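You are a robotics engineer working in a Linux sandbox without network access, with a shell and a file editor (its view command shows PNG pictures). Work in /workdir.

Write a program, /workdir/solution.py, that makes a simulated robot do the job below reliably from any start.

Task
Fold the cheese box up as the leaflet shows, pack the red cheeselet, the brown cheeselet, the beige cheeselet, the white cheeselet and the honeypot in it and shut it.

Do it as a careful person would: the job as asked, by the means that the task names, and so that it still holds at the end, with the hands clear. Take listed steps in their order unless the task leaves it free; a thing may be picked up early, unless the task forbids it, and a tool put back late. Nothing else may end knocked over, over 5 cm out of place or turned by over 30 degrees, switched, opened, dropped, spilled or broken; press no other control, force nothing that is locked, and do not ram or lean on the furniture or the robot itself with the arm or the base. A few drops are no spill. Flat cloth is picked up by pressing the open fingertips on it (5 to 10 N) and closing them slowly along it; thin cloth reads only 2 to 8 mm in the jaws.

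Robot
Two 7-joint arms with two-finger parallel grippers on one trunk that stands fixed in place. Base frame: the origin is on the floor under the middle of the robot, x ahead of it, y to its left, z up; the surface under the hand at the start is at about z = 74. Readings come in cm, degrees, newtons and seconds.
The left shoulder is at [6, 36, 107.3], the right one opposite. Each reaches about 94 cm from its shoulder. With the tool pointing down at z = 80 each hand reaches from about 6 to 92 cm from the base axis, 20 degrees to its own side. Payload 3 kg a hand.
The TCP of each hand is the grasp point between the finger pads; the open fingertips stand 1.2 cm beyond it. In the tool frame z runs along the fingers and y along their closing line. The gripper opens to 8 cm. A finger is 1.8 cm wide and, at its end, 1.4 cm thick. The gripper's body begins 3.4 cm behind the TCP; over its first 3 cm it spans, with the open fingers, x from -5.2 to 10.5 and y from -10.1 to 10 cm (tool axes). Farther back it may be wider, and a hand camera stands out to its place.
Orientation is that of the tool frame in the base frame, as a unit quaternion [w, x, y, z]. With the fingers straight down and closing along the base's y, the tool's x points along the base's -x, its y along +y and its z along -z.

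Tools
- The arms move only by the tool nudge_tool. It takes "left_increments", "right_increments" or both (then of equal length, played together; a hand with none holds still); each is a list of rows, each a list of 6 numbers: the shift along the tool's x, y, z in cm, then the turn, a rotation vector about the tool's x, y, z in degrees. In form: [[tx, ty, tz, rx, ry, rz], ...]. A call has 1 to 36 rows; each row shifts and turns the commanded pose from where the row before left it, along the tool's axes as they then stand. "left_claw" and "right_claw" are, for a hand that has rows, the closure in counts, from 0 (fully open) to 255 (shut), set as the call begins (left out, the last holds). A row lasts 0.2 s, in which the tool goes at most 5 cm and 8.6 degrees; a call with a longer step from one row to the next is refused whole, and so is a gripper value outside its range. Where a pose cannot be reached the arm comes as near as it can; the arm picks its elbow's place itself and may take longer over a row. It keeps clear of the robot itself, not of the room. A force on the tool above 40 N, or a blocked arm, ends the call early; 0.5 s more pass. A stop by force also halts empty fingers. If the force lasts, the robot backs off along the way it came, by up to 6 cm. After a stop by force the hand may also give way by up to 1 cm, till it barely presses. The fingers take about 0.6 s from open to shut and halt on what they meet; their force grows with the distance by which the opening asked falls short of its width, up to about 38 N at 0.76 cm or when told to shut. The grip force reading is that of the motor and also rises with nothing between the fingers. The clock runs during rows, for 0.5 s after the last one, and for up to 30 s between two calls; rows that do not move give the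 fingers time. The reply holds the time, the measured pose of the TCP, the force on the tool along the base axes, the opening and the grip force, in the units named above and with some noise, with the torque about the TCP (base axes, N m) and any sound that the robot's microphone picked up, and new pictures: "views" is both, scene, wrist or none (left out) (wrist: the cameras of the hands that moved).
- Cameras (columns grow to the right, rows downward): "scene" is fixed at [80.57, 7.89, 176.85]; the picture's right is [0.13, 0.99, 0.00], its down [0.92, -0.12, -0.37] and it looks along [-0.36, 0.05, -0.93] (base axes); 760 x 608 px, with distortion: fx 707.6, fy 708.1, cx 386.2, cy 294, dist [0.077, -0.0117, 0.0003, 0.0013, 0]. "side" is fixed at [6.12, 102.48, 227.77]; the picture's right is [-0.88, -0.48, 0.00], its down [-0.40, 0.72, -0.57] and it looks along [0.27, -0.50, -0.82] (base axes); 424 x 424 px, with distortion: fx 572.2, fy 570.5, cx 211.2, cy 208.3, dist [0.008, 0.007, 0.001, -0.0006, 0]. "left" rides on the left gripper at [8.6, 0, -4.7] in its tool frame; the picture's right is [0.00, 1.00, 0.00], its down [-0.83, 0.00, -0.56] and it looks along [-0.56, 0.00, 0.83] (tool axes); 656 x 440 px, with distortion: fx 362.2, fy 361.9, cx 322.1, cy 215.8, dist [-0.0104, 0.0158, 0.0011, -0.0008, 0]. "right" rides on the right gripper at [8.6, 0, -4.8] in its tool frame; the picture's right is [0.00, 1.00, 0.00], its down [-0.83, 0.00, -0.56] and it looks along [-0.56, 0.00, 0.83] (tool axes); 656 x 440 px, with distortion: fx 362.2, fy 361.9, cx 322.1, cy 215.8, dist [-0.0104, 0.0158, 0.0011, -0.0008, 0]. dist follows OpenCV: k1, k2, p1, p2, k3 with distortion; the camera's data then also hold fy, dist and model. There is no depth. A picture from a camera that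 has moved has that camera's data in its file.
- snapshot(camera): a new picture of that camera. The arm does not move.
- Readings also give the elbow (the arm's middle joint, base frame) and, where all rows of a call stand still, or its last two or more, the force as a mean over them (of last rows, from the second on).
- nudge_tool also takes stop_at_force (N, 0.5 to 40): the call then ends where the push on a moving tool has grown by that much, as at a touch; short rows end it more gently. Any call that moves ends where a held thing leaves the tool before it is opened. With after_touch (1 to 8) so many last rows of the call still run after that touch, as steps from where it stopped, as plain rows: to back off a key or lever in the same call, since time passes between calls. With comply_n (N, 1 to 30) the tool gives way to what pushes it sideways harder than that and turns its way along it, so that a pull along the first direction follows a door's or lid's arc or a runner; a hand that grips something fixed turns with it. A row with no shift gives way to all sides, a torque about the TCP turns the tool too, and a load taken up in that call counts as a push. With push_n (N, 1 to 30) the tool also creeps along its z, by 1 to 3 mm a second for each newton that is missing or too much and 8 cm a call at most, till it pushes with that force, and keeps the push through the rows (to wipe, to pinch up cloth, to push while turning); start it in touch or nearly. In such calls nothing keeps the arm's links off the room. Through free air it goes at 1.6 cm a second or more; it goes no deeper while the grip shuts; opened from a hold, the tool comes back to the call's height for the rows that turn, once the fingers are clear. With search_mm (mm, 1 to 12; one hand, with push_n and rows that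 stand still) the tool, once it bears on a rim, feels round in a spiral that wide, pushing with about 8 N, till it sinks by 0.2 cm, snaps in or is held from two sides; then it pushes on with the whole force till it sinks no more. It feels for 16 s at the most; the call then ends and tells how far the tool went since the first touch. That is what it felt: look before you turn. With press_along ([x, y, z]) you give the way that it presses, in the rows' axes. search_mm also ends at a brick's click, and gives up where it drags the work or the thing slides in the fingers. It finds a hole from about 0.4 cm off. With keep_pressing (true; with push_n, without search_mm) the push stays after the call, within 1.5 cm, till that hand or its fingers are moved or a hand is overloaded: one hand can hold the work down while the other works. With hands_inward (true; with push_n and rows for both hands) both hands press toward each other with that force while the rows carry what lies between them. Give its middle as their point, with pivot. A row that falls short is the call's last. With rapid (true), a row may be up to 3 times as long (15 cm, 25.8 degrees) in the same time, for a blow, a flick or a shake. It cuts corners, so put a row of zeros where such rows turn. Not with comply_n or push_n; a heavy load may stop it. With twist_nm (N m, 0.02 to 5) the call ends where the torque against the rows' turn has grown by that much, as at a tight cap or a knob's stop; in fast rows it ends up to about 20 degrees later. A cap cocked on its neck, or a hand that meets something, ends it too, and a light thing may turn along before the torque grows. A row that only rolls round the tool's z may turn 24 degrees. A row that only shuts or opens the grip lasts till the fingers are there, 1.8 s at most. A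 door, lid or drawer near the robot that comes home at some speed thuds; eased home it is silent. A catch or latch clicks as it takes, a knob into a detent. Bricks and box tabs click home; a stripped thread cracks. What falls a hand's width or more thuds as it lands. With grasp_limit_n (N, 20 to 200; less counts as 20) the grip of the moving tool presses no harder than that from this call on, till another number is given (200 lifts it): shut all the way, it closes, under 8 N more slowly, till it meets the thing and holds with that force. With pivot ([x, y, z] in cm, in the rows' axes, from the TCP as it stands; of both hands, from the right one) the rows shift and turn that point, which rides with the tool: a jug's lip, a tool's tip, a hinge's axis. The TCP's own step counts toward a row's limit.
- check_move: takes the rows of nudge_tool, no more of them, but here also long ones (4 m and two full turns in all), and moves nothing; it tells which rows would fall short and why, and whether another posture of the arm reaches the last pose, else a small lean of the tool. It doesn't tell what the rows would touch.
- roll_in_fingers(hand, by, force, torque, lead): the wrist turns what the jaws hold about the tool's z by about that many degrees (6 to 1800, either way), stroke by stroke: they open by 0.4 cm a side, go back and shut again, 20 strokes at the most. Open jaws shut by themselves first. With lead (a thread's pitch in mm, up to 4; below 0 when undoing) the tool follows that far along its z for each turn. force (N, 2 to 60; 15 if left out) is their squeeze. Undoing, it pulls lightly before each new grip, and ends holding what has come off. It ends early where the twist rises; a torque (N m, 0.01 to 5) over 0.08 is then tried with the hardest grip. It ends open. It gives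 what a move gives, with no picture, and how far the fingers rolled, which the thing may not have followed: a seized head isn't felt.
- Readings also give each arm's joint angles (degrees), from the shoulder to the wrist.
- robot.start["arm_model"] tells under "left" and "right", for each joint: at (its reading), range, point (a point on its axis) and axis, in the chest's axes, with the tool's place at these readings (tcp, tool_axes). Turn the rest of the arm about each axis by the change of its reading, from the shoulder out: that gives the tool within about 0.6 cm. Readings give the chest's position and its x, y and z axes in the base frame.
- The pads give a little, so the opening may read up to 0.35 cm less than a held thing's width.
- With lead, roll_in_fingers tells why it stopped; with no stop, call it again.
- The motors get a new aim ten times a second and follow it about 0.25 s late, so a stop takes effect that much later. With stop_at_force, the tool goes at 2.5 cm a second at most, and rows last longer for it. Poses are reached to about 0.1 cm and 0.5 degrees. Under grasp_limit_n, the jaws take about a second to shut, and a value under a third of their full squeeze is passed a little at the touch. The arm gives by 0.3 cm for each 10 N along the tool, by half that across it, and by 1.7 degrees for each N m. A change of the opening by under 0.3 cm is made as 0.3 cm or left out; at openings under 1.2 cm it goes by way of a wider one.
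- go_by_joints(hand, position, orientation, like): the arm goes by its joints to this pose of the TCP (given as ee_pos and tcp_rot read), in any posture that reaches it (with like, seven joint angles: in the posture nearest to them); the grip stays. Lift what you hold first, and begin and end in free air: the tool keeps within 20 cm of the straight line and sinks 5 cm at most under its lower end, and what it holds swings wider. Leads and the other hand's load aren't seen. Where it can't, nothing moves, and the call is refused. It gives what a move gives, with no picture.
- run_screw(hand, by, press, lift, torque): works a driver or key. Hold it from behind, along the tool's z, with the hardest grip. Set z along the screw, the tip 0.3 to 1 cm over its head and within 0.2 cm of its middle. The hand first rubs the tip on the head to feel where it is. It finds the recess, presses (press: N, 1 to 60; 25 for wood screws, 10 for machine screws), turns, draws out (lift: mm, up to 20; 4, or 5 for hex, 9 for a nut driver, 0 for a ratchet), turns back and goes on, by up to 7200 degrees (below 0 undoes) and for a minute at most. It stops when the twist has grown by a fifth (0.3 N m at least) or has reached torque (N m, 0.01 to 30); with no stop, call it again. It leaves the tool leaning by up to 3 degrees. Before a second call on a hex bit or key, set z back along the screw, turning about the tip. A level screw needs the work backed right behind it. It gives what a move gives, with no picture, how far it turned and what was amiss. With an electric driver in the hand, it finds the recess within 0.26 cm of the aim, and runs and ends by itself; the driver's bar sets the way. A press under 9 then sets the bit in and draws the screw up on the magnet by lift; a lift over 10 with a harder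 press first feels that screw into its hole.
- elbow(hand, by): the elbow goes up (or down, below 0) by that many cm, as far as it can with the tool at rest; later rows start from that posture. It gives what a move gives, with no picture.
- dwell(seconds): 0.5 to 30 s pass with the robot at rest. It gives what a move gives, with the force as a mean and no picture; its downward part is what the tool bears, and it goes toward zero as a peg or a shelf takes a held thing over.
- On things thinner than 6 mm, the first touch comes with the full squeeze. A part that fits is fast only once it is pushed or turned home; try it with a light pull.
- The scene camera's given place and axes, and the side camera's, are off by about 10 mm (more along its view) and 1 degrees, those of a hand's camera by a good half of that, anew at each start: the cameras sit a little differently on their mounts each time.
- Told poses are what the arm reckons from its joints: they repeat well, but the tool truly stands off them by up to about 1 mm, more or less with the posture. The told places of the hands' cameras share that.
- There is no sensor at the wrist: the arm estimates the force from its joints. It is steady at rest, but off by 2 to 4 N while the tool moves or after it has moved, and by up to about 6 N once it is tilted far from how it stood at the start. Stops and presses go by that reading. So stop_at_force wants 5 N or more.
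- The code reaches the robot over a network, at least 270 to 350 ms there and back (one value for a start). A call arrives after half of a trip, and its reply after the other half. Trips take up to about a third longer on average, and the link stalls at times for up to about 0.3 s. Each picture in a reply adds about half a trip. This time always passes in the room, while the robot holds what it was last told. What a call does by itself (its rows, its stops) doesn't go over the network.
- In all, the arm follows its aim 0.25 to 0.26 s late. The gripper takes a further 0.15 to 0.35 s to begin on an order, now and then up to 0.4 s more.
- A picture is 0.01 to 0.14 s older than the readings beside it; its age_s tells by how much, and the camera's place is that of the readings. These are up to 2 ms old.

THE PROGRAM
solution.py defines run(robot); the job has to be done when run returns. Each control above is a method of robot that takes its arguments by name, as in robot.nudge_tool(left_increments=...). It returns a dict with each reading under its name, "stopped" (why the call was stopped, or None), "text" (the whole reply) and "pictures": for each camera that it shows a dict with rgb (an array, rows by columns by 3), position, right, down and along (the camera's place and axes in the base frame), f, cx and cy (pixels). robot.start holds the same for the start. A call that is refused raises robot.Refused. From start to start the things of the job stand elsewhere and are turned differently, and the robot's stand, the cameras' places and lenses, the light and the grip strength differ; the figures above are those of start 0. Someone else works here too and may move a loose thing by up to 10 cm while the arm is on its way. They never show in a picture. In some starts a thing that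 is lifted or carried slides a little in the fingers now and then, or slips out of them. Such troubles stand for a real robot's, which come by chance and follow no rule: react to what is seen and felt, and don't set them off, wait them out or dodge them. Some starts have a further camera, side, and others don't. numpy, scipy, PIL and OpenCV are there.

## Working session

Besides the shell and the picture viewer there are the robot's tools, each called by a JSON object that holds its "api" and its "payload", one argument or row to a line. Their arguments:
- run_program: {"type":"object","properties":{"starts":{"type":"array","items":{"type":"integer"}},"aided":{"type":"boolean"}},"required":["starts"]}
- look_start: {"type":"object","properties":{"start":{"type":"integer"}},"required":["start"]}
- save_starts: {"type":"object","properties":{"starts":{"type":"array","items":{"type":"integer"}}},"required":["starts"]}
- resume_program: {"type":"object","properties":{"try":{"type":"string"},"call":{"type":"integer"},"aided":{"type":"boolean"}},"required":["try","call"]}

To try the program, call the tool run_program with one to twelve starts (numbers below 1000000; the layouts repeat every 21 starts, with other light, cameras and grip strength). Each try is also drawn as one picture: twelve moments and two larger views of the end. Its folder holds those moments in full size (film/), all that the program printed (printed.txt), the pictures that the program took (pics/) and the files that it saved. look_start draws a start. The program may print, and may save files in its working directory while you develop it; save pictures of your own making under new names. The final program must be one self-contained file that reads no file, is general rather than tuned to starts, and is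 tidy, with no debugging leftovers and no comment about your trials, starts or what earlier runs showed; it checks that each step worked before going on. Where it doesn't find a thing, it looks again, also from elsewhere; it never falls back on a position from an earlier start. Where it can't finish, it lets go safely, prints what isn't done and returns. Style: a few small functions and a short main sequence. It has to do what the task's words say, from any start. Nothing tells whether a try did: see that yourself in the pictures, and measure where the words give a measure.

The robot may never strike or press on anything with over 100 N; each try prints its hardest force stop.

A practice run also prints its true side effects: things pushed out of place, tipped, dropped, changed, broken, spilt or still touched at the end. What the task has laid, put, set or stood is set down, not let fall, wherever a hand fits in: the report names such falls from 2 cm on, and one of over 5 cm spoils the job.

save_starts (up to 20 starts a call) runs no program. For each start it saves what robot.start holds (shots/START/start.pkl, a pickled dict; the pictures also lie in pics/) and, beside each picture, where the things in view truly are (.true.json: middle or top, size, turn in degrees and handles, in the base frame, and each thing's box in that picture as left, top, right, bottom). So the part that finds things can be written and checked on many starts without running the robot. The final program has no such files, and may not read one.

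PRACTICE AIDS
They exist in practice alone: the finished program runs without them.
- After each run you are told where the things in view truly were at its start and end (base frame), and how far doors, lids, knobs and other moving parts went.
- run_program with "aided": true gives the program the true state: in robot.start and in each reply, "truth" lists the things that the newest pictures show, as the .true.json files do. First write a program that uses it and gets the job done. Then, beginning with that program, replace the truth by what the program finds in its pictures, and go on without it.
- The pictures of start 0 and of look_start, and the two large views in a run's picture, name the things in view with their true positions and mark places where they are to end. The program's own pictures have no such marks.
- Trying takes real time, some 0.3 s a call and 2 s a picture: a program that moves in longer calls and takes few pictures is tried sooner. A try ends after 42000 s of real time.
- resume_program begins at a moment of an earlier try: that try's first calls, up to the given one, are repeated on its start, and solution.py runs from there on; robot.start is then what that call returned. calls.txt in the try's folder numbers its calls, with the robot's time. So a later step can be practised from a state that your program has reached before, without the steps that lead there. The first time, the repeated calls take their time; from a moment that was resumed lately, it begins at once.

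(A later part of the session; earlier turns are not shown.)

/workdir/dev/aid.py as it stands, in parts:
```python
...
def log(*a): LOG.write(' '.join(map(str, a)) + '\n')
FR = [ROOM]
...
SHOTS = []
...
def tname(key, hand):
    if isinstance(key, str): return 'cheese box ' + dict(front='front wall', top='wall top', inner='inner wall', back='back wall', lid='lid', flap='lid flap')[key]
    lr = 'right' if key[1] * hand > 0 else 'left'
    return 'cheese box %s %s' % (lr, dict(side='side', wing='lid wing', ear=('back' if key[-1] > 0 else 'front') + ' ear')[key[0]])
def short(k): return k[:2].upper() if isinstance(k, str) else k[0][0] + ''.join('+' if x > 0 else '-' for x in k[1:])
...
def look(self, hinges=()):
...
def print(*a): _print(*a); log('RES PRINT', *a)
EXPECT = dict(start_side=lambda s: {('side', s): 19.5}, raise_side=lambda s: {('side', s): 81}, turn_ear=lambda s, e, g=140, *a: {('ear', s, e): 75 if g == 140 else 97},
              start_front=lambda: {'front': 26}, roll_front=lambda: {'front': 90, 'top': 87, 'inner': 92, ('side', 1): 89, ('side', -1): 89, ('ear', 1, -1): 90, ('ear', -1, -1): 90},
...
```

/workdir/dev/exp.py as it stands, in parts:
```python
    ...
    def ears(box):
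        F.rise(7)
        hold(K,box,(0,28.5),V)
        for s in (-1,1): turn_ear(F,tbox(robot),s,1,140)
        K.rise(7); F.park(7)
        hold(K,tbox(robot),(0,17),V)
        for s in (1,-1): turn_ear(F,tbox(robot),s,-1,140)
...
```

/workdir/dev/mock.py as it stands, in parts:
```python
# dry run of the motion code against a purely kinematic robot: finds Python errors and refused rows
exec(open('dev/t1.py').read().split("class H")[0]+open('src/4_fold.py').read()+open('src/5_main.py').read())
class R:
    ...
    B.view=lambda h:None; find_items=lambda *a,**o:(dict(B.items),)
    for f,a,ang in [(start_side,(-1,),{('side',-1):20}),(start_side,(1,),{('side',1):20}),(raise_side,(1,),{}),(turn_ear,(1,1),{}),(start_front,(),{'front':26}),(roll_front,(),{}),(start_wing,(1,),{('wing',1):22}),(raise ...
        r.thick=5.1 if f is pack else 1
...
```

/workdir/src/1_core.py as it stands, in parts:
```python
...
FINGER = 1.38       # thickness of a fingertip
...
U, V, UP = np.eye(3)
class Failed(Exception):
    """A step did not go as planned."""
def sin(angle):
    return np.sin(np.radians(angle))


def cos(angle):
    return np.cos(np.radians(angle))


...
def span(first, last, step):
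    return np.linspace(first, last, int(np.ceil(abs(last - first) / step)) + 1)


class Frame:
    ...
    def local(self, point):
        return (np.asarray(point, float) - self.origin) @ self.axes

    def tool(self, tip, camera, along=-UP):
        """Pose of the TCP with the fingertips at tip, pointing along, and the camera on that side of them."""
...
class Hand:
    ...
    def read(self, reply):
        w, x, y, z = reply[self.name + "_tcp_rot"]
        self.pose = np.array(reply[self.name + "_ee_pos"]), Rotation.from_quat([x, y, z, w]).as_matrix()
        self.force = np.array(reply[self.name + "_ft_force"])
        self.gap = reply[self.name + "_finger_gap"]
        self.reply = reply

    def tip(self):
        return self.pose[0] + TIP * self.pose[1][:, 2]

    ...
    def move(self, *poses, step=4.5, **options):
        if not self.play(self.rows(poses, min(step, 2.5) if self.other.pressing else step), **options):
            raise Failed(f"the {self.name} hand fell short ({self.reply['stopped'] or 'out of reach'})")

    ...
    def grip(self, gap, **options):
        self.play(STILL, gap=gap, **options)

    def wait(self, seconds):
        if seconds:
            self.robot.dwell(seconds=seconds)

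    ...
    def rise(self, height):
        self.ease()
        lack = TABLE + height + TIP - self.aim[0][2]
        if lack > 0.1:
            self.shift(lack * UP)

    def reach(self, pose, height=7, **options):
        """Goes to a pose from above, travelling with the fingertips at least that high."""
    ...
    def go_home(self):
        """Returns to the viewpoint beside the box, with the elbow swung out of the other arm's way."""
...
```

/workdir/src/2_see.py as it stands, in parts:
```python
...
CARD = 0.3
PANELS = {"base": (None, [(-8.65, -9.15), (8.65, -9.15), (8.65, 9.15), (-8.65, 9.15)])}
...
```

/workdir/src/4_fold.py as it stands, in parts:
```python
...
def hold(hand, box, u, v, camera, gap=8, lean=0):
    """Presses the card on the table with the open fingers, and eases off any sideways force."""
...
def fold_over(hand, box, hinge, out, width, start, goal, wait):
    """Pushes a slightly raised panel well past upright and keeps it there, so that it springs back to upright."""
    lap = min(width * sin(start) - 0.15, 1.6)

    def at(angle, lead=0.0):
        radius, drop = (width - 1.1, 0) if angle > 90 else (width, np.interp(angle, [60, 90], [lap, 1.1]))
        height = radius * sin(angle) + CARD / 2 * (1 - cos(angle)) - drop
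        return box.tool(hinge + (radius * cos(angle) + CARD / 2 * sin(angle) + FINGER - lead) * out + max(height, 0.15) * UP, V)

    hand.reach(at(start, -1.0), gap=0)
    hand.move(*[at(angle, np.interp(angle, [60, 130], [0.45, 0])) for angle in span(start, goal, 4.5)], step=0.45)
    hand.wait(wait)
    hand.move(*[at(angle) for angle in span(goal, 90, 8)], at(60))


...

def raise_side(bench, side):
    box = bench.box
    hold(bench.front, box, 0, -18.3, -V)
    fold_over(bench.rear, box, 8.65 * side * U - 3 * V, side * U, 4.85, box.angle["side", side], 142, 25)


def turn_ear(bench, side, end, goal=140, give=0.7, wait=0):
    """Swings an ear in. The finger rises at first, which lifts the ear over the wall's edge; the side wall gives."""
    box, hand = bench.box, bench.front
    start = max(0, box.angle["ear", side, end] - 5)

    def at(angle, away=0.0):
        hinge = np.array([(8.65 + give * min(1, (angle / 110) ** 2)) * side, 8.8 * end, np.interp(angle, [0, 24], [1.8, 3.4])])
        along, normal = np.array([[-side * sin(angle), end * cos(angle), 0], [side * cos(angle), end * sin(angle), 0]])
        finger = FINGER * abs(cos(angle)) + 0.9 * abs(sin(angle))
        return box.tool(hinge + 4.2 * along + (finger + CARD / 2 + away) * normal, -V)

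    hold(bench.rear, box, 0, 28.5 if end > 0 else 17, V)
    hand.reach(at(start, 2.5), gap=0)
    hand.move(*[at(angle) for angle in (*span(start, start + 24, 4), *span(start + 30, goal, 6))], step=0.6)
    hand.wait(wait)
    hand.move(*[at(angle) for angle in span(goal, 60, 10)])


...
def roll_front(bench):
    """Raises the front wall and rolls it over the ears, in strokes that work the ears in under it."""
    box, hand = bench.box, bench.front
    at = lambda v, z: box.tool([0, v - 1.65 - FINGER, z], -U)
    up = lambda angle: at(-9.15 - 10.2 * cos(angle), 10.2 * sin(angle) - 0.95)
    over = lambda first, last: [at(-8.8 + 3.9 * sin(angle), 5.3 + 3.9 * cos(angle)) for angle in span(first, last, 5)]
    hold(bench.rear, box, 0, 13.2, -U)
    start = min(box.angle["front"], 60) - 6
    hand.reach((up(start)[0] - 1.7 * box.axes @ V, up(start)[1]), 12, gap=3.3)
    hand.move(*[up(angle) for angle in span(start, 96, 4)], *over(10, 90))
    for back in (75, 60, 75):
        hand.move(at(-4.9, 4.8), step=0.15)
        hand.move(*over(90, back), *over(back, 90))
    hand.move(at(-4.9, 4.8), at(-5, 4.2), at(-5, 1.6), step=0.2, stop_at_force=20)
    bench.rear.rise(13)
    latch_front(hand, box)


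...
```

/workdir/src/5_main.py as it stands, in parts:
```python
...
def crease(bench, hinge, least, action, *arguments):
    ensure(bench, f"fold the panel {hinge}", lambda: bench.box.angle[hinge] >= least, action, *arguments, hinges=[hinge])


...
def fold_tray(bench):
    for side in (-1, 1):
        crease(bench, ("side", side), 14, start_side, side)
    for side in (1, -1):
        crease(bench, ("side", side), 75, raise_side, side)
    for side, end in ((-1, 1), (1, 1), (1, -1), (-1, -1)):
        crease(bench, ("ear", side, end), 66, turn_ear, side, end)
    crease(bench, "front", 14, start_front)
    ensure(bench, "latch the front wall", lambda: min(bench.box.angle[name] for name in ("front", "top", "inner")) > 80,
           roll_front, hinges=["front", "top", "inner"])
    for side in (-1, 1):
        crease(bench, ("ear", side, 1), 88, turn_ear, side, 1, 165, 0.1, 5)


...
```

```bash
cd /workdir && ls runs/072*/film runs/072*/pics | tr '\n' ' ' | cut -c1-900; dev/l 072 126 143; dev/l 072 235 246; dev/l 072 285 293;  dev/mm 3 0.7 $(ls runs/072*/pics/*.png | tail -10 | head -6)
```

```text
runs/072_start17/film: 00_0s.png 01_32s.png 02_68s.png 03_94s.png 04_127s.png 05_158s.png 06_237s.png 07_297s.png 08_400s.png 09_499s.png 10_698s.png 11_814s.png  runs/072_start17/pics: 101_right.json 101_right.png 128_left.json 128_left.png 129_right.json 129_right.png 156_left.json 156_left.png 157_right.json 157_right.png 176_left.json 176_left.png 177_right.json 177_right.png 197_left.json 197_left.png 198_right.json 198_right.png 216_left.json 216_left.png 217_right.json 217_right.png 234_left.json 234_left.png 235_right.json 235_right.png 253_left.json 253_left.png 254_right.json 254_right.png 271_left.json 271_left.png 272_right.json 272_right.png 295_left.json 295_left.png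 296_right.json 296_right.png 323_left.json 323_left.png 324_right.json 324_right.png 351_left.json 351_left.png 352_right.json 352_right.png 378_left.json 378_left.png 379_right.json 379_right.png 
#126 t289 L 8 [0. -18.21 1.55] err [0. 0.08 0.05] r0.5 F [0.2 0.1 0.9] g7.98/0 oF [0.2 1.7 -1.1] 
#127 t292 L 14 [-0.02 -18.22 0.26] err [-0.02 0.07 0.76] r0.5 F [1.6 -1.6 0.2] g7.98/0 oF [0.4 0.9 -1.2] TOUCH12
#128 t294 L 4 [-0.02 -18.22 0.24] err [0. 0. -0.02] r0.1 F [-2. -3.6 16.3] g7.99/0 oF [0.2 0.9 -1.1] 
#129 t295 L 4 [-0.02 -18.22 0.24] err [0.04 0.07 -0.02] r0.1 F [-1.6 -1.4 16.] g7.99/0 oF [0.4 0.8 -1.3] 
#130 t297 L 4 [-0.02 -18.22 0.24] err [0.07 0.1 -0.02] r0.1 F [1.2 -0.6 15.3] g7.99/0 oF [0.4 1. -1.1] 
#131 t302 R 23 [15.66 -3.04 0.15] err [0. -0.04 -0.01] r0.4 F [-0.7 0.5 0.9] g0.00/19 oF [1.2 -0.6 15.6] 
#132 t310 R 32 [7.44 -2.83 2.7] err [0.27 0.17 0.12] r0.4 F [4.6 2.7 2.] g0.00/20 oF [-2.9 -1.7 13.6] 
#134 t338 R 10 [12.59 -3.02 2.82] err [0.01 -0.03 0.01] r0.2 F [-2.2 -0.2 0.] g0.00/19 oF [-2.8 -1.5 13.8] 
#135 t339 L 2 [-0.06 -18.34 1.26] err [-0.04 -0.12 -0.48] r0.1 F [0.9 0.4 -1.4] g7.98/0 oF [-1.9 -0.1 0.5] 
#136 t341 L 6 [-0.1 -18.3 23.99] err [-0.04 0.04 -0.01] r0.2 F [1.6 -0.5 -0.6] g7.98/0 oF [-1.1 0.8 0.9] 
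#137 t343 L 4 [-1.08 -29.39 29.95] err [-0.01 0.04 -0.05] r0.2 F [2.3 0.6 -2.3] g7.98/0 oF [-0.9 0.5 -2.1] 
#139 t346 R 5 [12.65 -2.96 24.06] err [0.06 0.04 0.06] r0.3 F [-0.9 0.3 -2.1] g0.00/20 oF [2.7 0.3 0.4] 
#140 t349 R 11 [1.25 36.6 29.94] err [0.09 0.07 -0.06] r0.2 F [0.7 -0.7 -1.3] g7.99/0 oF [2.7 0.4 0.8] 
#235 t592 L 14 [-0.05 -23.16 0.61] err [-0.05 0.02 0.01] r0.3 F [1.5 0.1 0.4] g3.30/0 oF [-1.4 0.2 13.6] 
#236 t594 L 8 [-0.05 -23.17 -0.03] err [-0.05 0.01 0.47] r0.2 F [0.4 1.1 -0.7] g3.30/0 oF [-2. 0.7 15.] TOUCH8
#237 t595 L 1 [-0.06 -23.14 0.09] err [-0.01 0.03 0.02] r0.1 F [-0. 1. -1.] g3.30/0 oF [-1.9 0.9 15.] 
#238 t597 L 11 [-0.04 -22.62 0.06] err [0.01 -1.05 -0.01] r0.1 F [3. -0.6 0.7] g3.28/0 oF [-1.9 0.6 14.4] TOUCH6
#239 t599 L 3 [-0.02 -22.52 -0.04] err [0.03 -0.3 -0.] r0.3 F [2.6 -8.4 -0.5] g3.16/0 oF [-2.6 1.7 15.8] 
#240 t604 L 22 [0. -17.4 8.63] err [0.04 -0.13 0.1] r0.1 F [2.9 -5.4 2.6] g3.22/0 oF [-2.4 2.5 15.1] 
#241 t607 L 11 [-0. -21.57 5.31] err [0.04 0.02 0.] r0.2 F [1.8 1.5 0.5] g3.30/0 oF [-2.1 2.6 13.3] 
#242 t609 L 3 [0. -22.75 5.87] err [0.04 0.03 -0.04] r0.3 F [0.5 1.2 -0.7] g3.30/0 oF [-0.1 3.2 14.4] 
#243 t611 L 8 [-0.05 -22.74 24.01] err [-0.01 0.05 0.01] r0.3 F [1.4 0.1 0.] g3.30/0 oF [-0.1 2.8 15.] 
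#244 t614 L 12 [-3.36 -29.23 30.04] err [-0.05 -0.02 0.04] r0.6 F [1.8 0.5 -1.] g7.99/0 oF [-1.9 0.7 14.7] 
#246 t617 R 2 [-0.15 13.37 1.17] err [-0.17 0.07 -0.59] r0.1 F [-1.8 0.9 -2.] g7.99/0 oF [0.4 1.3 0.6] 
#285 t714 L 30 [0.06 -7.79 5.63] err [0.06 0.13 0.33] r0.5 F [1.3 2.3 8.5] g3.30/1 oF [-1.2 -0.7 14.5] 
#286 t716 L 4 [0.07 -7.65 5.3] err [0.06 0.27 0.5] r0.6 F [1. 2.8 11.6] g3.32/1 oF [-0.9 -1.3 14.1] 
#287 t718 L 8 [0.04 -7.83 5.58] err [0.03 0.09 0.28] r0.3 F [2.1 1. 5.6] g3.28/1 oF [-1.1 -0.9 14.3] 
#288 t720 L 4 [0.04 -7.77 5.21] err [0.04 0.15 0.41] r0.4 F [-0.3 -0.3 7.9] g3.29/1 oF [-1. -1.3 13.9] 
#289 t723 L 14 [0.04 -7.82 5.58] err [0.03 0.1 0.28] r0.3 F [0.7 -0.3 5.9] g3.28/0 oF [-1. -1.2 14.1] 
#290 t725 L 4 [0.04 -7.77 5.25] err [0.04 0.15 0.45] r0.4 F [0.3 2.8 8.3] g3.30/1 oF [-0.9 -1.4 14.1] 
#291 t727 L 8 [0.03 -7.87 5.56] err [0.03 0.06 0.26] r0.2 F [0.4 0.4 6.] g3.26/0 oF [-1.2 -1.1 14.3] 
#292 t730 L 21 [0.03 -7.92 5.09] err [0.03 0.11 3.49] r0.2 F [2.1 1. 6.6] g3.32/1 oF [-1.4 -0.7 14.7] TOUCH10
#293 t732 L 1 [0.03 -7.93 5.24] err [-0. -0.02 0.15] r0.2 F [3.5 -1.4 1.9] g4.84/0 oF [-1.4 -0.9 14.4] 
```

View /workdir/dev/v.png

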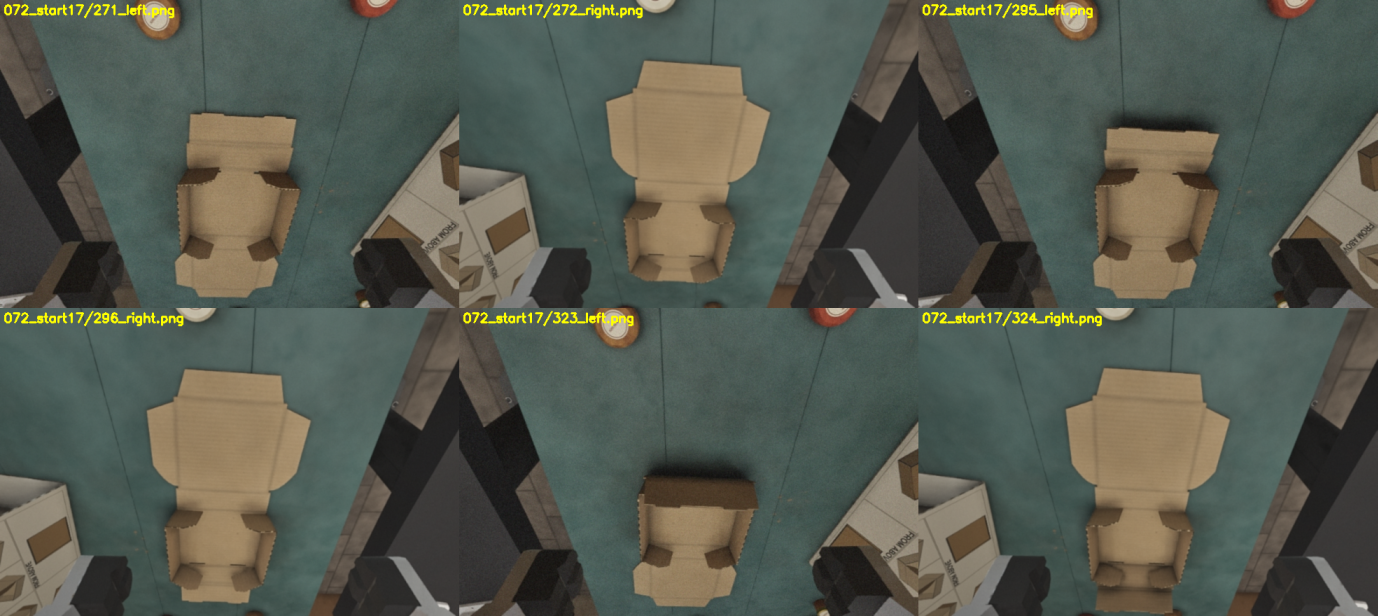

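```bash
cd /workdir
cat >> dev/aid.py <<'E'
def TR(bench, hand, tag, keys=None):
    r = bench.robot.r.snapshot(camera=hand.name); bench.robot.n += 1
    T = {t['name']: t for t in r['truth']}; b = T.get('cheese box', {})
    SHOTS.append(dict(n=bench.robot.n, tag='TR', camera=hand.name, truth=r['truth']))
    log('RES T', tag, 'tip', FR[0].local(hand.tip()), 'F', (hand.force @ FR[0].axes).round(0), 'box', FR[0].local(b['centre']).round(1) if b else '', ' '.join('%s=%.0f' % (short(k), T[tname(k, bench.box.hand)]['now']) for k in PANELS if k != 'base' and tname(k, bench.box.hand) in T and abs(T[tname(k, bench.box.hand)]['now']) > 1.5))
E
cat > dev/x.py <<'E'
def fold_tray(bench):
    box, hand = bench.box, bench.rear
    hold(bench.front, box, 0, -18.3, -V)
    for side, goals in ((1, (140, 148, 156, 164)), (-1, (156,))):
        hinge, out, width, start = 8.65 * side * U - 3 * V, side * U, 4.85, 19.5
        lap = min(width * sin(start) - 0.15, 1.6)
        def at(angle, lead=0.0):
            radius, drop = (width - np.interp(angle, [90, 160], [0.6, 1.0]), 0) if angle > 90 else (width, np.interp(angle, [60, 90], [lap, 0.6]))
            height = radius * sin(angle) + CARD / 2 * (1 - cos(angle)) - drop
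            return box.tool(hinge + (radius * cos(angle) + CARD / 2 * sin(angle) + FINGER - lead) * out + max(height, 0.15) * UP, V)
        hand.reach(at(start, -1.0), gap=0)
        last = start
        for goal in goals:
            hand.move(*[at(angle, np.interp(angle, [60, 130], [0.45, 0.1])) for angle in span(last, goal, 4.5)], step=0.45)
            TR(bench, hand, goal); last = goal
        hand.wait(10 if side > 0 else 30); hand.grip(0); TR(bench, hand, 'held')
        hand.move(*[at(angle) for angle in span(goal, 90, 8)], at(60)); hand.rise(7)
        TR(bench, hand, 'rest')
    bench.go_home(); bench.look()
    raise Failed('end')
E
dev/build truth 072 125 dev/x.py
```

```text
(no output)
```

{"api": "resume_program", "payload": {
  "try": "072_start17",
  "call": 125,
  "aided": true
}}

```text
start 17: the program ran to its end; ended at 396 s after 38 calls; force stops 1, the hardest at 40 N; side effects: none; picture: runs/073_start17/film.png
truly, at the start (base frame, cm): cheese box middle [66.1, 8.7, 74.1], turned 164.0 degrees; red cheeselet middle [69.1, 39.4, 75.2], turned 130.0 degrees; cheese box inside top [66.1, 8.6, 74.3], turned 164.0 degrees; brown cheeselet middle [39.3, 17.0, 75.2], turned 43.0 degrees; beige cheeselet middle [52.5, 44.9, 75.2], turned 40.0 degrees; white cheeselet middle [55.8, -32.1, 75.2], turned -60.0 degrees; honeypot middle [89.9, -31.0, 75.5], turned 77.0 degrees; cheese box right front ear middle [58.6, 23.0, 74.1], turned to -0.0 degrees (shut 90.0, open 0.0); cheese box lid flap middle [57.1, -23.4, 74.1], turned to 0.0 degrees (shut 90.0, open 0.0); cheese box left lid wing middle [69.7, -16.2, 74.1], turned to 0.0 degrees (shut 90.0, open 0.0); cheese box lid middle [60.0, -13.2, 74.1], turned to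 0.0 degrees (shut 90.0, open 0.0); cheese box right side middle [55.4, 11.7, 74.1], turned to 0.0 degrees (shut 90.0, open 0.0); cheese box wall top middle [70.0, 22.6, 74.1], turned to -0.0 degrees (shut 90.0, open 0.0); cheese box front wall middle [69.2, 19.9, 74.1], turned to -0.0 degrees (shut 90.0, open 0.0); cheese box inner wall middle [70.7, 25.3, 74.1], turned to 0.0 degrees (shut 90.0, open 0.0); cheese box right lid wing middle [50.2, -10.8, 74.1], turned to 0.0 degrees (shut 90.0, open 0.0)
truly, at the end (base frame, cm): cheese box middle [53.7, 3.9, 74.2], turned -178.0 degrees; red cheeselet middle [69.1, 39.4, 75.2], turned 130.0 degrees; cheese box inside top [53.7, 3.7, 74.3], turned -178.0 degrees; brown cheeselet middle [43.9, 36.9, 75.2], turned 43.0 degrees; beige cheeselet middle [52.5, 44.9, 75.2], turned 40.0 degrees; white cheeselet middle [56.0, -40.5, 75.2], turned -61.0 degrees; honeypot middle [89.9, -31.0, 75.5], turned 77.0 degrees; cheese box lid flap middle [54.9, -29.4, 74.3], turned to -0.0 degrees (shut 90.0, open 0.0); cheese box inner wall middle [53.1, 21.1, 74.2], turned to 0.2 degrees (shut 90.0, open 0.0); cheese box lid middle [54.5, -18.8, 74.3], turned to -2.3 degrees (shut 90.0, open 0.0); cheese box wall top middle [53.2, 18.3, 74.2], turned to -0.0 degrees (shut 90.0, open 0.0); cheese box right lid wing middle [44.5, -19.5, 74.4], turned to 1.4 degrees (shut 90.0, open 0.0); cheese box right front ear middle [44.2, 15.3, 76.6], turned to -1.0 degrees (shut 90.0, open 0.0); cheese box left front ear middle [62.6, 16.0, 76.6], turned to -10.1 degrees (shut 90.0, open 0.0); cheese box front wall middle [53.3, 15.5, 74.2], turned to -0.2 degrees (shut 90.0, open 0.0); cheese box left lid wing middle [64.7, -18.7, 74.4],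 turned to 1.4 degrees (shut 90.0, open 0.0)
truly, parts that move: cheese box right front ear turns from 90 (shut) to 0 (open) degrees: -0 at the start, -3.8 to 0.5 on the way, -1 at the end; cheese box lid flap turns from 90 (shut) to 0 (open) degrees: 0 at the start, 0 to 0 on the way, -0 at the end; cheese box left lid wing turns from 90 (shut) to 0 (open) degrees: 0 at the start, 0 to 1.4 on the way, 1.4 at the end; cheese box lid turns from 90 (shut) to 0 (open) degrees: 0 at the start, -2.3 to 0 on the way, -2.3 at the end; cheese box right side turns from 90 (shut) to 0 (open) degrees: 0 at the start, 0 to 137.2 on the way, 81.7 at the end; cheese box wall top turns from 90 (shut) to 0 (open) degrees: -0 at the start, -0.1 to -0 on the way, -0 at the end; cheese box front wall turns from 90 (shut) to 0 (open) degrees: -0 at the start, -0.2 to 1.6 on the way, -0.2 at the end; cheese box inner wall turns from 90 (shut) to 0 (open) degrees: 0 at the start, 0 to 0.2 on the way, 0.2 at the end
Stopped: end. Not done: fold the tray, fold the lid, pack the box, shut the box.
```

```bash
cd /workdir && dev/r 073
```

```text
== 073_start17
T 140 tip [7.23 -2.71 2.83] F [4. 3. 1.] box [-0.9 -0. 0.2] BA=3 s-=26 s+=128 e++=-4
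T 148 tip [6.9 -2.72 2.58] F [2. 6. 6.] box [-0.9 -0. 0.1] BA=3 s-=26 s+=136 e++=-4
T 156 tip [6.73 -2.74 2.38] F [1. 7. 11.] box [-0.9 -0. 0.1] BA=3 s-=26 s+=139 e+-=-5 e++=-6
T 164 tip [6.59 -2.74 2.2 ] F [0. 10. 16.] box [-0.9 -0. 0.1] BA=3 s-=26 s+=142 e+-=-12 e++=-12
T held tip [6.49 -2.79 2.02] F [-1. 9. 13.] box [-0.9 -0. 0.1] BA=3 s-=26 s+=146 e+-=-24 e++=-24
T rest tip [12.57 -2.94 7.04] F [-1. 0. -1.] box [-0.9 -0. 0.2] BA=3 s-=26 s+=87 e+-=-10 e++=-10
T 156 tip [-6.32 -2.99 2.35] F [-2. 3. 10.] box [1.6 -0.4 0.1] BA=2 s-=136 e--=-2 e-+=-3 s+=87 e+-=-10
T held tip [-6.34 -3.01 2.3 ] F [-2. 3. 9.] box [1.6 -0.4 0.1] BA=2 s-=137 e--=-4 e-+=-4 s+=87 e+-=-10
T rest tip [-12.63 -2.92 7.03] F [-1. 1. -0.] box [1.6 -0.4 0.2] BA=2 s-=82 s+=87 e+-=-10 |  #163 t394 [53.8 4. -177.9] err [0.1 0.1 0.1] e+-=-10 
PRINT Stopped: end. Not done: fold the tray, fold the lid, pack the box, shut the box.
END call 163
```

```bash
cd /workdir && python3 - <<'E'
p='src/4_fold.py'; s=open(p).read()
s=s.replace('''        radius, drop = (width - 1.1, 0) if angle > 90 else (width, np.interp(angle, [60, 90], [lap, 1.1]))
''','''        short = np.interp(angle, [60, 90, 160], [lap, 0.7, 1.1])
        radius, drop = (width - short, 0) if angle > 90 else (width, short)
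''')
s=s.replace("[60, 130], [0.45, 0])","[60, 130], [0.45, 0.1])")
s=s.replace('''def raise_side(bench, side):''','''def raise_side(bench, side, goal, wait):''')
s=s.replace('''box.angle["side", side], 142, 25)''','''box.angle["side", side], goal, wait)''')
s=s.replace("start = max(0, box.angle","start = max(0, box.angle")
s=s.replace('''    hand.move(at(-4.9, 4.8), at(-5, 4.2)''','''    hand.move(at(-4.9, 4.8), at(-5, 4.2)''')
open(p,'w').write(s)
p='src/5_main.py'; s=open(p).read()
s=s.replace('''    for side in (1, -1):
        crease(bench, ("side", side), 75, raise_side, side)
''','''    for side in (1, -1):
        crease(bench, ("side", side), 45, raise_side, side, 125, 0)
        crease(bench, ("side", side), 83, raise_side, side, 160, 15)
''')
s=s.replace("crease(bench, \"front\", 14,","crease(bench, \"front\", 13,")
open(p,'w').write(s)
p='dev/aid.py'; s=open(p).read()
s=s.replace("raise_side=lambda s: {('side', s): 81}","raise_side=lambda s, g, w: {('side', s): 86 if w else 62}")
open(p,'w').write(s)
E
sed -i 's/(raise_side,(1,),{})/(raise_side,(1,160,5),{})/' dev/mock.py; python3 dev/mock.py; dev/build truth
```

```text
259 456.39999999998446
259 454.79999999998455
```

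{"api": "run_program", "payload": {
  "starts": [17,0,19],
  "aided": true
}}

```text
start 17: the program ran to its end; ended at 1175 s after 478 calls; force stops 1, the hardest at 40 N; side effects: none; picture: runs/074_start17/film.png
truly, at the start (base frame, cm): cheese box middle [66.1, 8.7, 74.1], turned 164.0 degrees; red cheeselet middle [69.1, 39.4, 75.2], turned 130.0 degrees; cheese box inside top [66.1, 8.6, 74.3], turned 164.0 degrees; brown cheeselet middle [39.3, 17.0, 75.2], turned 43.0 degrees; beige cheeselet middle [52.5, 44.9, 75.2], turned 40.0 degrees; white cheeselet middle [55.8, -32.1, 75.2], turned -60.0 degrees; honeypot middle [89.9, -31.0, 75.5], turned 77.0 degrees; cheese box right front ear middle [58.6, 23.0, 74.1], turned to -0.0 degrees (shut 90.0, open 0.0); cheese box lid flap middle [57.1, -23.4, 74.1], turned to 0.0 degrees (shut 90.0, open 0.0); cheese box left lid wing middle [69.7, -16.2, 74.1], turned to 0.0 degrees (shut 90.0, open 0.0); cheese box lid middle [60.0, -13.2, 74.1], turned to 0.0 degrees (shut 90.0, open 0.0); cheese box right side middle [55.4, 11.7, 74.1], turned to 0.0 degrees (shut 90.0, open 0.0); cheese box wall top middle [70.0, 22.6, 74.1], turned to -0.0 degrees (shut 90.0, open 0.0); cheese box front wall middle [69.2, 19.9, 74.1], turned to -0.0 degrees (shut 90.0, open 0.0); cheese box inner wall middle [70.7, 25.3, 74.1], turned to 0.0 degrees (shut 90.0, open 0.0); cheese box right lid wing middle [50.2, -10.8, 74.1], turned to 0.0 degrees (shut 90.0, open 0.0)
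truly, at the end (base frame, cm): cheese box middle [49.9, 3.2, 74.2], turned -178.0 degrees; red cheeselet middle [69.1, 39.4, 75.2], turned 130.0 degrees; cheese box inside top [49.9, 3.1, 74.3], turned -178.0 degrees; brown cheeselet middle [44.0, 37.1, 75.2], turned 43.0 degrees; beige cheeselet middle [52.5, 44.9, 75.2], turned 40.0 degrees; white cheeselet middle [56.1, -40.5, 75.2], turned -61.0 degrees; honeypot middle [89.9, -31.0, 75.5], turned 77.0 degrees; cheese box left lid wing middle [59.1, -19.5, 76.0], turned to 82.4 degrees (shut 90.0, open 0.0); cheese box back wall middle [50.3, -8.4, 74.2], turned to -0.0 degrees (shut 90.0, open 0.0); cheese box left back ear middle [56.1, -5.1, 76.6], turned to 97.0 degrees (shut 90.0, open 0.0); cheese box right back ear middle [44.2, -5.4, 76.6], turned to 98.0 degrees (shut 90.0, open 0.0); cheese box lid middle [50.6, -19.5, 74.1], turned to 0.0 degrees (shut 90.0, open 0.0); cheese box lid flap middle [51.0, -30.1, 74.2], turned to 0.5 degrees (shut 90.0, open 0.0); cheese box right lid wing middle [40.6, -20.2, 74.8], turned to 18.9 degrees (shut 90.0, open 0.0); cheese box left side middle [58.5, 3.5, 76.6], turned to 90.1 degrees (shut 90.0, open 0.0); cheese box right side middle [41.2, 2.9, 76.6], turned to 90.0 degrees (shut 90.0, open 0.0)
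truly, parts that move: cheese box right front ear turns from 90 (shut) to 0 (open) degrees: -0 at the start, -27.8 to 144.6 on the way, 89.6 at the end; cheese box lid flap turns from 90 (shut) to 0 (open) degrees: 0 at the start, 0 to 0.6 on the way, 0.5 at the end; cheese box left lid wing turns from 90 (shut) to 0 (open) degrees: 0 at the start, -0.1 to 143.6 on the way, 82.4 at the end; cheese box lid turns from 90 (shut) to 0 (open) degrees: 0 at the start, -2.5 to 2.4 on the way, 0 at the end; cheese box right side turns from 90 (shut) to 0 (open) degrees: 0 at the start, 0 to 148.2 on the way, 90 at the end; cheese box wall top turns from 90 (shut) to 0 (open) degrees: -0 at the start, -0.1 to 97.8 on the way, 85.3 at the end; cheese box front wall turns from 90 (shut) to 0 (open) degrees: -0 at the start, -0.9 to 93.6 on the way, 89.4 at the end; cheese box inner wall turns from 90 (shut) to 0 (open) degrees: 0 at the start, 0 to 109.1 on the way, 93.9 at the end
To fold the panel ('side', 1): the right hand fell short (out of reach).
To fold the panel ('ear', -1, 1): the left hand fell short (out of reach).
To fold the panel front: the fingers did not meet the card's edge.
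Stopped: the left hand fell short (out of reach). Not done: fold the lid, pack the box, shut the box.

start 0: the program ran to its end; ended at 1409 s after 578 calls; force stops 4, the hardest at 47 N; side effects: none; picture: runs/074_start0/film.png
truly, at the start (base frame, cm): cheese box middle [51.2, 13.1, 74.1], turned 37.0 degrees; red cheeselet middle [65.5, 31.3, 75.2], turned 130.0 degrees; cheese box inside top [51.1, 13.2, 74.3], turned 37.0 degrees; brown cheeselet middle [47.5, 51.7, 75.2], turned -116.0 degrees; beige cheeselet middle [68.5, 39.9, 75.2], turned 14.0 degrees; white cheeselet middle [49.5, -19.8, 75.2], turned 89.0 degrees; honeypot middle [64.0, -20.4, 75.5], turned 170.0 degrees; cheese box right lid wing middle [45.5, 37.6, 74.1], turned to 0.0 degrees (shut 90.0, open 0.0); cheese box right back ear middle [53.1, 29.0, 74.1], turned to 0.0 degrees (shut 90.0, open 0.0); cheese box left front ear middle [49.3, -3.0, 74.1], turned to -0.0 degrees (shut 90.0, open 0.0); cheese box inner wall middle [61.5, -0.7, 74.1], turned to 0.0 degrees (shut 90.0, open 0.0); cheese box wall top middle [59.8, 1.5, 74.1], turned to -0.0 degrees (shut 90.0, open 0.0); cheese box lid middle [37.6, 31.3, 74.1], turned to 0.0 degrees (shut 90.0, open 0.0); cheese box front wall middle [58.2, 3.8, 74.1], turned to -0.0 degrees (shut 90.0, open 0.0); cheese box lid flap middle [31.2, 39.8, 74.1], turned to 0.0 degrees (shut 90.0, open 0.0); cheese box back wall middle [44.2, 22.4, 74.1], turned to -0.0 degrees (shut 90.0, open 0.0)
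truly, at the end (base frame, cm): cheese box middle [51.7, -5.7, 74.2], turned 0.0 degrees; red cheeselet middle [70.9, 29.8, 75.2], turned 130.0 degrees; cheese box inside top [51.7, -5.5, 74.4], turned 0.0 degrees; brown cheeselet middle [47.5, 51.7, 75.2], turned -116.0 degrees; beige cheeselet middle [68.5, 39.9, 75.2], turned 14.0 degrees; white cheeselet middle [48.9, -36.8, 75.2], turned 89.0 degrees; honeypot middle [64.9, -37.0, 75.5], turned -131.0 degrees; cheese box lid flap middle [51.6, 27.6, 75.4], turned to 1.3 degrees (shut 90.0, open 0.0); cheese box wall top middle [51.8, -18.1, 78.1], turned to 56.4 degrees (shut 90.0, open 0.0); cheese box inner wall middle [51.8, -15.7, 79.0], turned to 62.5 degrees (shut 90.0, open 0.0); cheese box right lid wing middle [59.9, 17.3, 76.6], turned to 87.9 degrees (shut 90.0, open 0.0); cheese box front wall middle [51.8, -16.5, 76.0], turned to 47.8 degrees (shut 90.0, open 0.0); cheese box left lid wing middle [42.9, 17.2, 76.5], turned to 73.2 degrees (shut 90.0, open 0.0); cheese box right front ear middle [57.6, -14.7, 76.7], turned to 85.6 degrees (shut 90.0, open 0.0); cheese box left front ear middle [46.0, -14.8, 76.7], turned to 85.9 degrees (shut 90.0, open 0.0); cheese box lid middle [51.6, 17.0, 74.7], turned to 5.2 degrees (shut 90.0, open 0.0)
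truly, parts that move: cheese box right lid wing turns from 90 (shut) to 0 (open) degrees: 0 at the start, 0 to 153.3 on the way, 87.9 at the end; cheese box right back ear turns from 90 (shut) to 0 (open) degrees: 0 at the start, -27.8 to 167.1 on the way, 96.5 at the end; cheese box left front ear turns from 90 (shut) to 0 (open) degrees: -0 at the start, -31.3 to 148.3 on the way, 85.9 at the end; cheese box inner wall turns from 90 (shut) to 0 (open) degrees: 0 at the start, 0 to 120.6 on the way, 62.5 at the end; cheese box wall top turns from 90 (shut) to 0 (open) degrees: -0 at the start, -0 to 98.1 on the way, 56.4 at the end; cheese box lid turns from 90 (shut) to 0 (open) degrees: 0 at the start, -2.4 to 8.2 on the way, 5.2 at the end; cheese box front wall turns from 90 (shut) to 0 (open) degrees: -0 at the start, -0.7 to 93.6 on the way, 47.8 at the end; cheese box lid flap turns from 90 (shut) to 0 (open) degrees: 0 at the start, 0 to 1.4 on the way, 1.3 at the end
To push the blank to its place: the fingers missed the honeypot.
To fold the panel ('side', 1): the fingers did not meet the card's edge.
To fold the panel ('wing', -1): the right hand fell short (stopped in row 9 (left hand): the force on the tool passed its limit at 40 N (the readings are from after the stop); the commanded pose is now the measured one).
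To fold the panel back: the left hand fell short (out of reach).
To fold the panel back: the left hand fell short (out of reach).
To fold the panel back: the left hand fell short (stopped in row 4 (left hand): the force on the tool changed by as much as was asked; the commanded pose now lies on the row's line, as far along as the tool got).
Stopped: could not fold the panel back. Not done: fold the lid, pack the box, shut the box.

start 19: the program ran to its end; ended at 1497 s after 622 calls; force stops 1, the hardest at 40 N; side effects: none; picture: runs/074_start19/film.png
truly, at the start (base frame, cm): cheese box middle [63.4, 24.0, 74.1], turned 53.0 degrees; red cheeselet middle [92.7, 29.7, 75.2], turned -45.0 degrees; cheese box inside top [63.2, 24.1, 74.3], turned 53.0 degrees; brown cheeselet middle [89.3, 48.8, 75.2], turned -175.0 degrees; beige cheeselet middle [76.5, 51.3, 75.2], turned 170.0 degrees; white cheeselet middle [81.8, -19.7, 75.2], turned -153.0 degrees; honeypot middle [55.3, -3.1, 75.5], turned -61.0 degrees; cheese box lid middle [45.3, 37.8, 74.1], turned to -0.0 degrees (shut 90.0, open 0.0); cheese box back wall middle [54.1, 31.0, 74.1], turned to -0.0 degrees (shut 90.0, open 0.0); cheese box right lid wing middle [51.2, 46.0, 74.1], turned to 0.0 degrees (shut 90.0, open 0.0); cheese box left lid wing middle [38.9, 29.9, 74.1], turned to 0.0 degrees (shut 90.0, open 0.0); cheese box right back ear middle [60.9, 39.8, 74.1], turned to 0.0 degrees (shut 90.0, open 0.0); cheese box lid flap middle [36.8, 44.2, 74.1], turned to 0.0 degrees (shut 90.0, open 0.0); cheese box left back ear middle [47.4, 22.2, 74.1], turned to 0.0 degrees (shut 90.0, open 0.0); cheese box left side middle [56.6, 15.1, 74.1], turned to 0.0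 degrees (shut 90.0, open 0.0); cheese box left front ear middle [65.9, 8.0, 74.1], turned to -0.0 degrees (shut 90.0, open 0.0)
truly, at the end (base frame, cm): cheese box middle [57.0, -5.0, 74.1], turned 1.0 degrees; red cheeselet middle [61.2, -8.8, 75.5], turned 0.0 degrees; cheese box inside top [56.9, -4.8, 74.3], turned 1.0 degrees; brown cheeselet middle [52.8, -9.1, 75.5], turned 140.0 degrees; beige cheeselet middle [76.5, 51.3, 75.2], turned 170.0 degrees; white cheeselet middle [81.8, -19.7, 75.2], turned -153.0 degrees; honeypot middle [55.0, -36.5, 75.5], turned -61.0 degrees; cheese box lid flap middle [56.5, 23.3, 88.0], turned to 46.7 degrees (shut 90.0, open 0.0); cheese box left lid wing middle [48.4, 14.8, 83.2], turned to 88.4 degrees (shut 90.0, open 0.0); cheese box lid middle [56.6, 15.6, 81.4], turned to -1.1 degrees (shut 90.0, open 0.0); cheese box right lid wing middle [65.0, 15.0, 83.2], turned to 84.3 degrees (shut 90.0, open 0.0); cheese box wall top middle [57.1, -13.8, 79.1], turned to 84.9 degrees (shut 90.0, open 0.0); cheese box left front ear middle [51.3, -13.9, 76.7], turned to 89.6 degrees (shut 90.0, open 0.0); cheese box front wall middle [57.1, -14.1, 76.6], turned to 89.4 degrees (shut 90.0, open 0.0); cheese box inner wall middle [57.1, -13.4, 76.7], turned to 94.2 degrees (shut 90.0, open 0.0); cheese box right front ear middle [62.8, -13.7, 76.6], turned to 89.6 degrees (shut 90.0, open 0.0)
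truly, parts that move: cheese box lid turns from 90 (shut) to 0 (open) degrees: -0 at the start, -2.5 to 1.6 on the way, -1.1 at the end; cheese box back wall turns from 90 (shut) to 0 (open) degrees: -0 at the start, -2.4 to 88.3 on the way, 33.3 at the end; cheese box right lid wing turns from 90 (shut) to 0 (open) degrees: 0 at the start, 0 to 146.7 on the way, 84.3 at the end; cheese box left lid wing turns from 90 (shut) to 0 (open) degrees: 0 at the start, -0.1 to 153.2 on the way, 88.4 at the end; cheese box right back ear turns from 90 (shut) to 0 (open) degrees: 0 at the start, -26.5 to 164.7 on the way, 95.5 at the end; cheese box lid flap turns from 90 (shut) to 0 (open) degrees: 0 at the start, 0 to 61.8 on the way, 46.7 at the end; cheese box left back ear turns from 90 (shut) to 0 (open) degrees: 0 at the start, -10.9 to 166.5 on the way, 97 at the end; cheese box left side turns from 90 (shut) to 0 (open) degrees: 0 at the start, 0 to 141.2 on the way, 88.9 at the end
To fold the panel ('side', 1): the fingers did not meet the card's edge.
To pack the beige cheeselet: the beige cheeselet is no longer where it was.
To pack the beige cheeselet: the beige cheeselet is no longer where it was.
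To pack the beige cheeselet: the beige cheeselet is no longer where it was.
To pack the beige cheeselet: the beige cheeselet is no longer where it was.
To pack the beige cheeselet: the beige cheeselet is no longer where it was.
To pack the beige cheeselet: the beige cheeselet is no longer where it was.
Stopped: could not pack the beige cheeselet. Not done: pack the box, shut the box.
```

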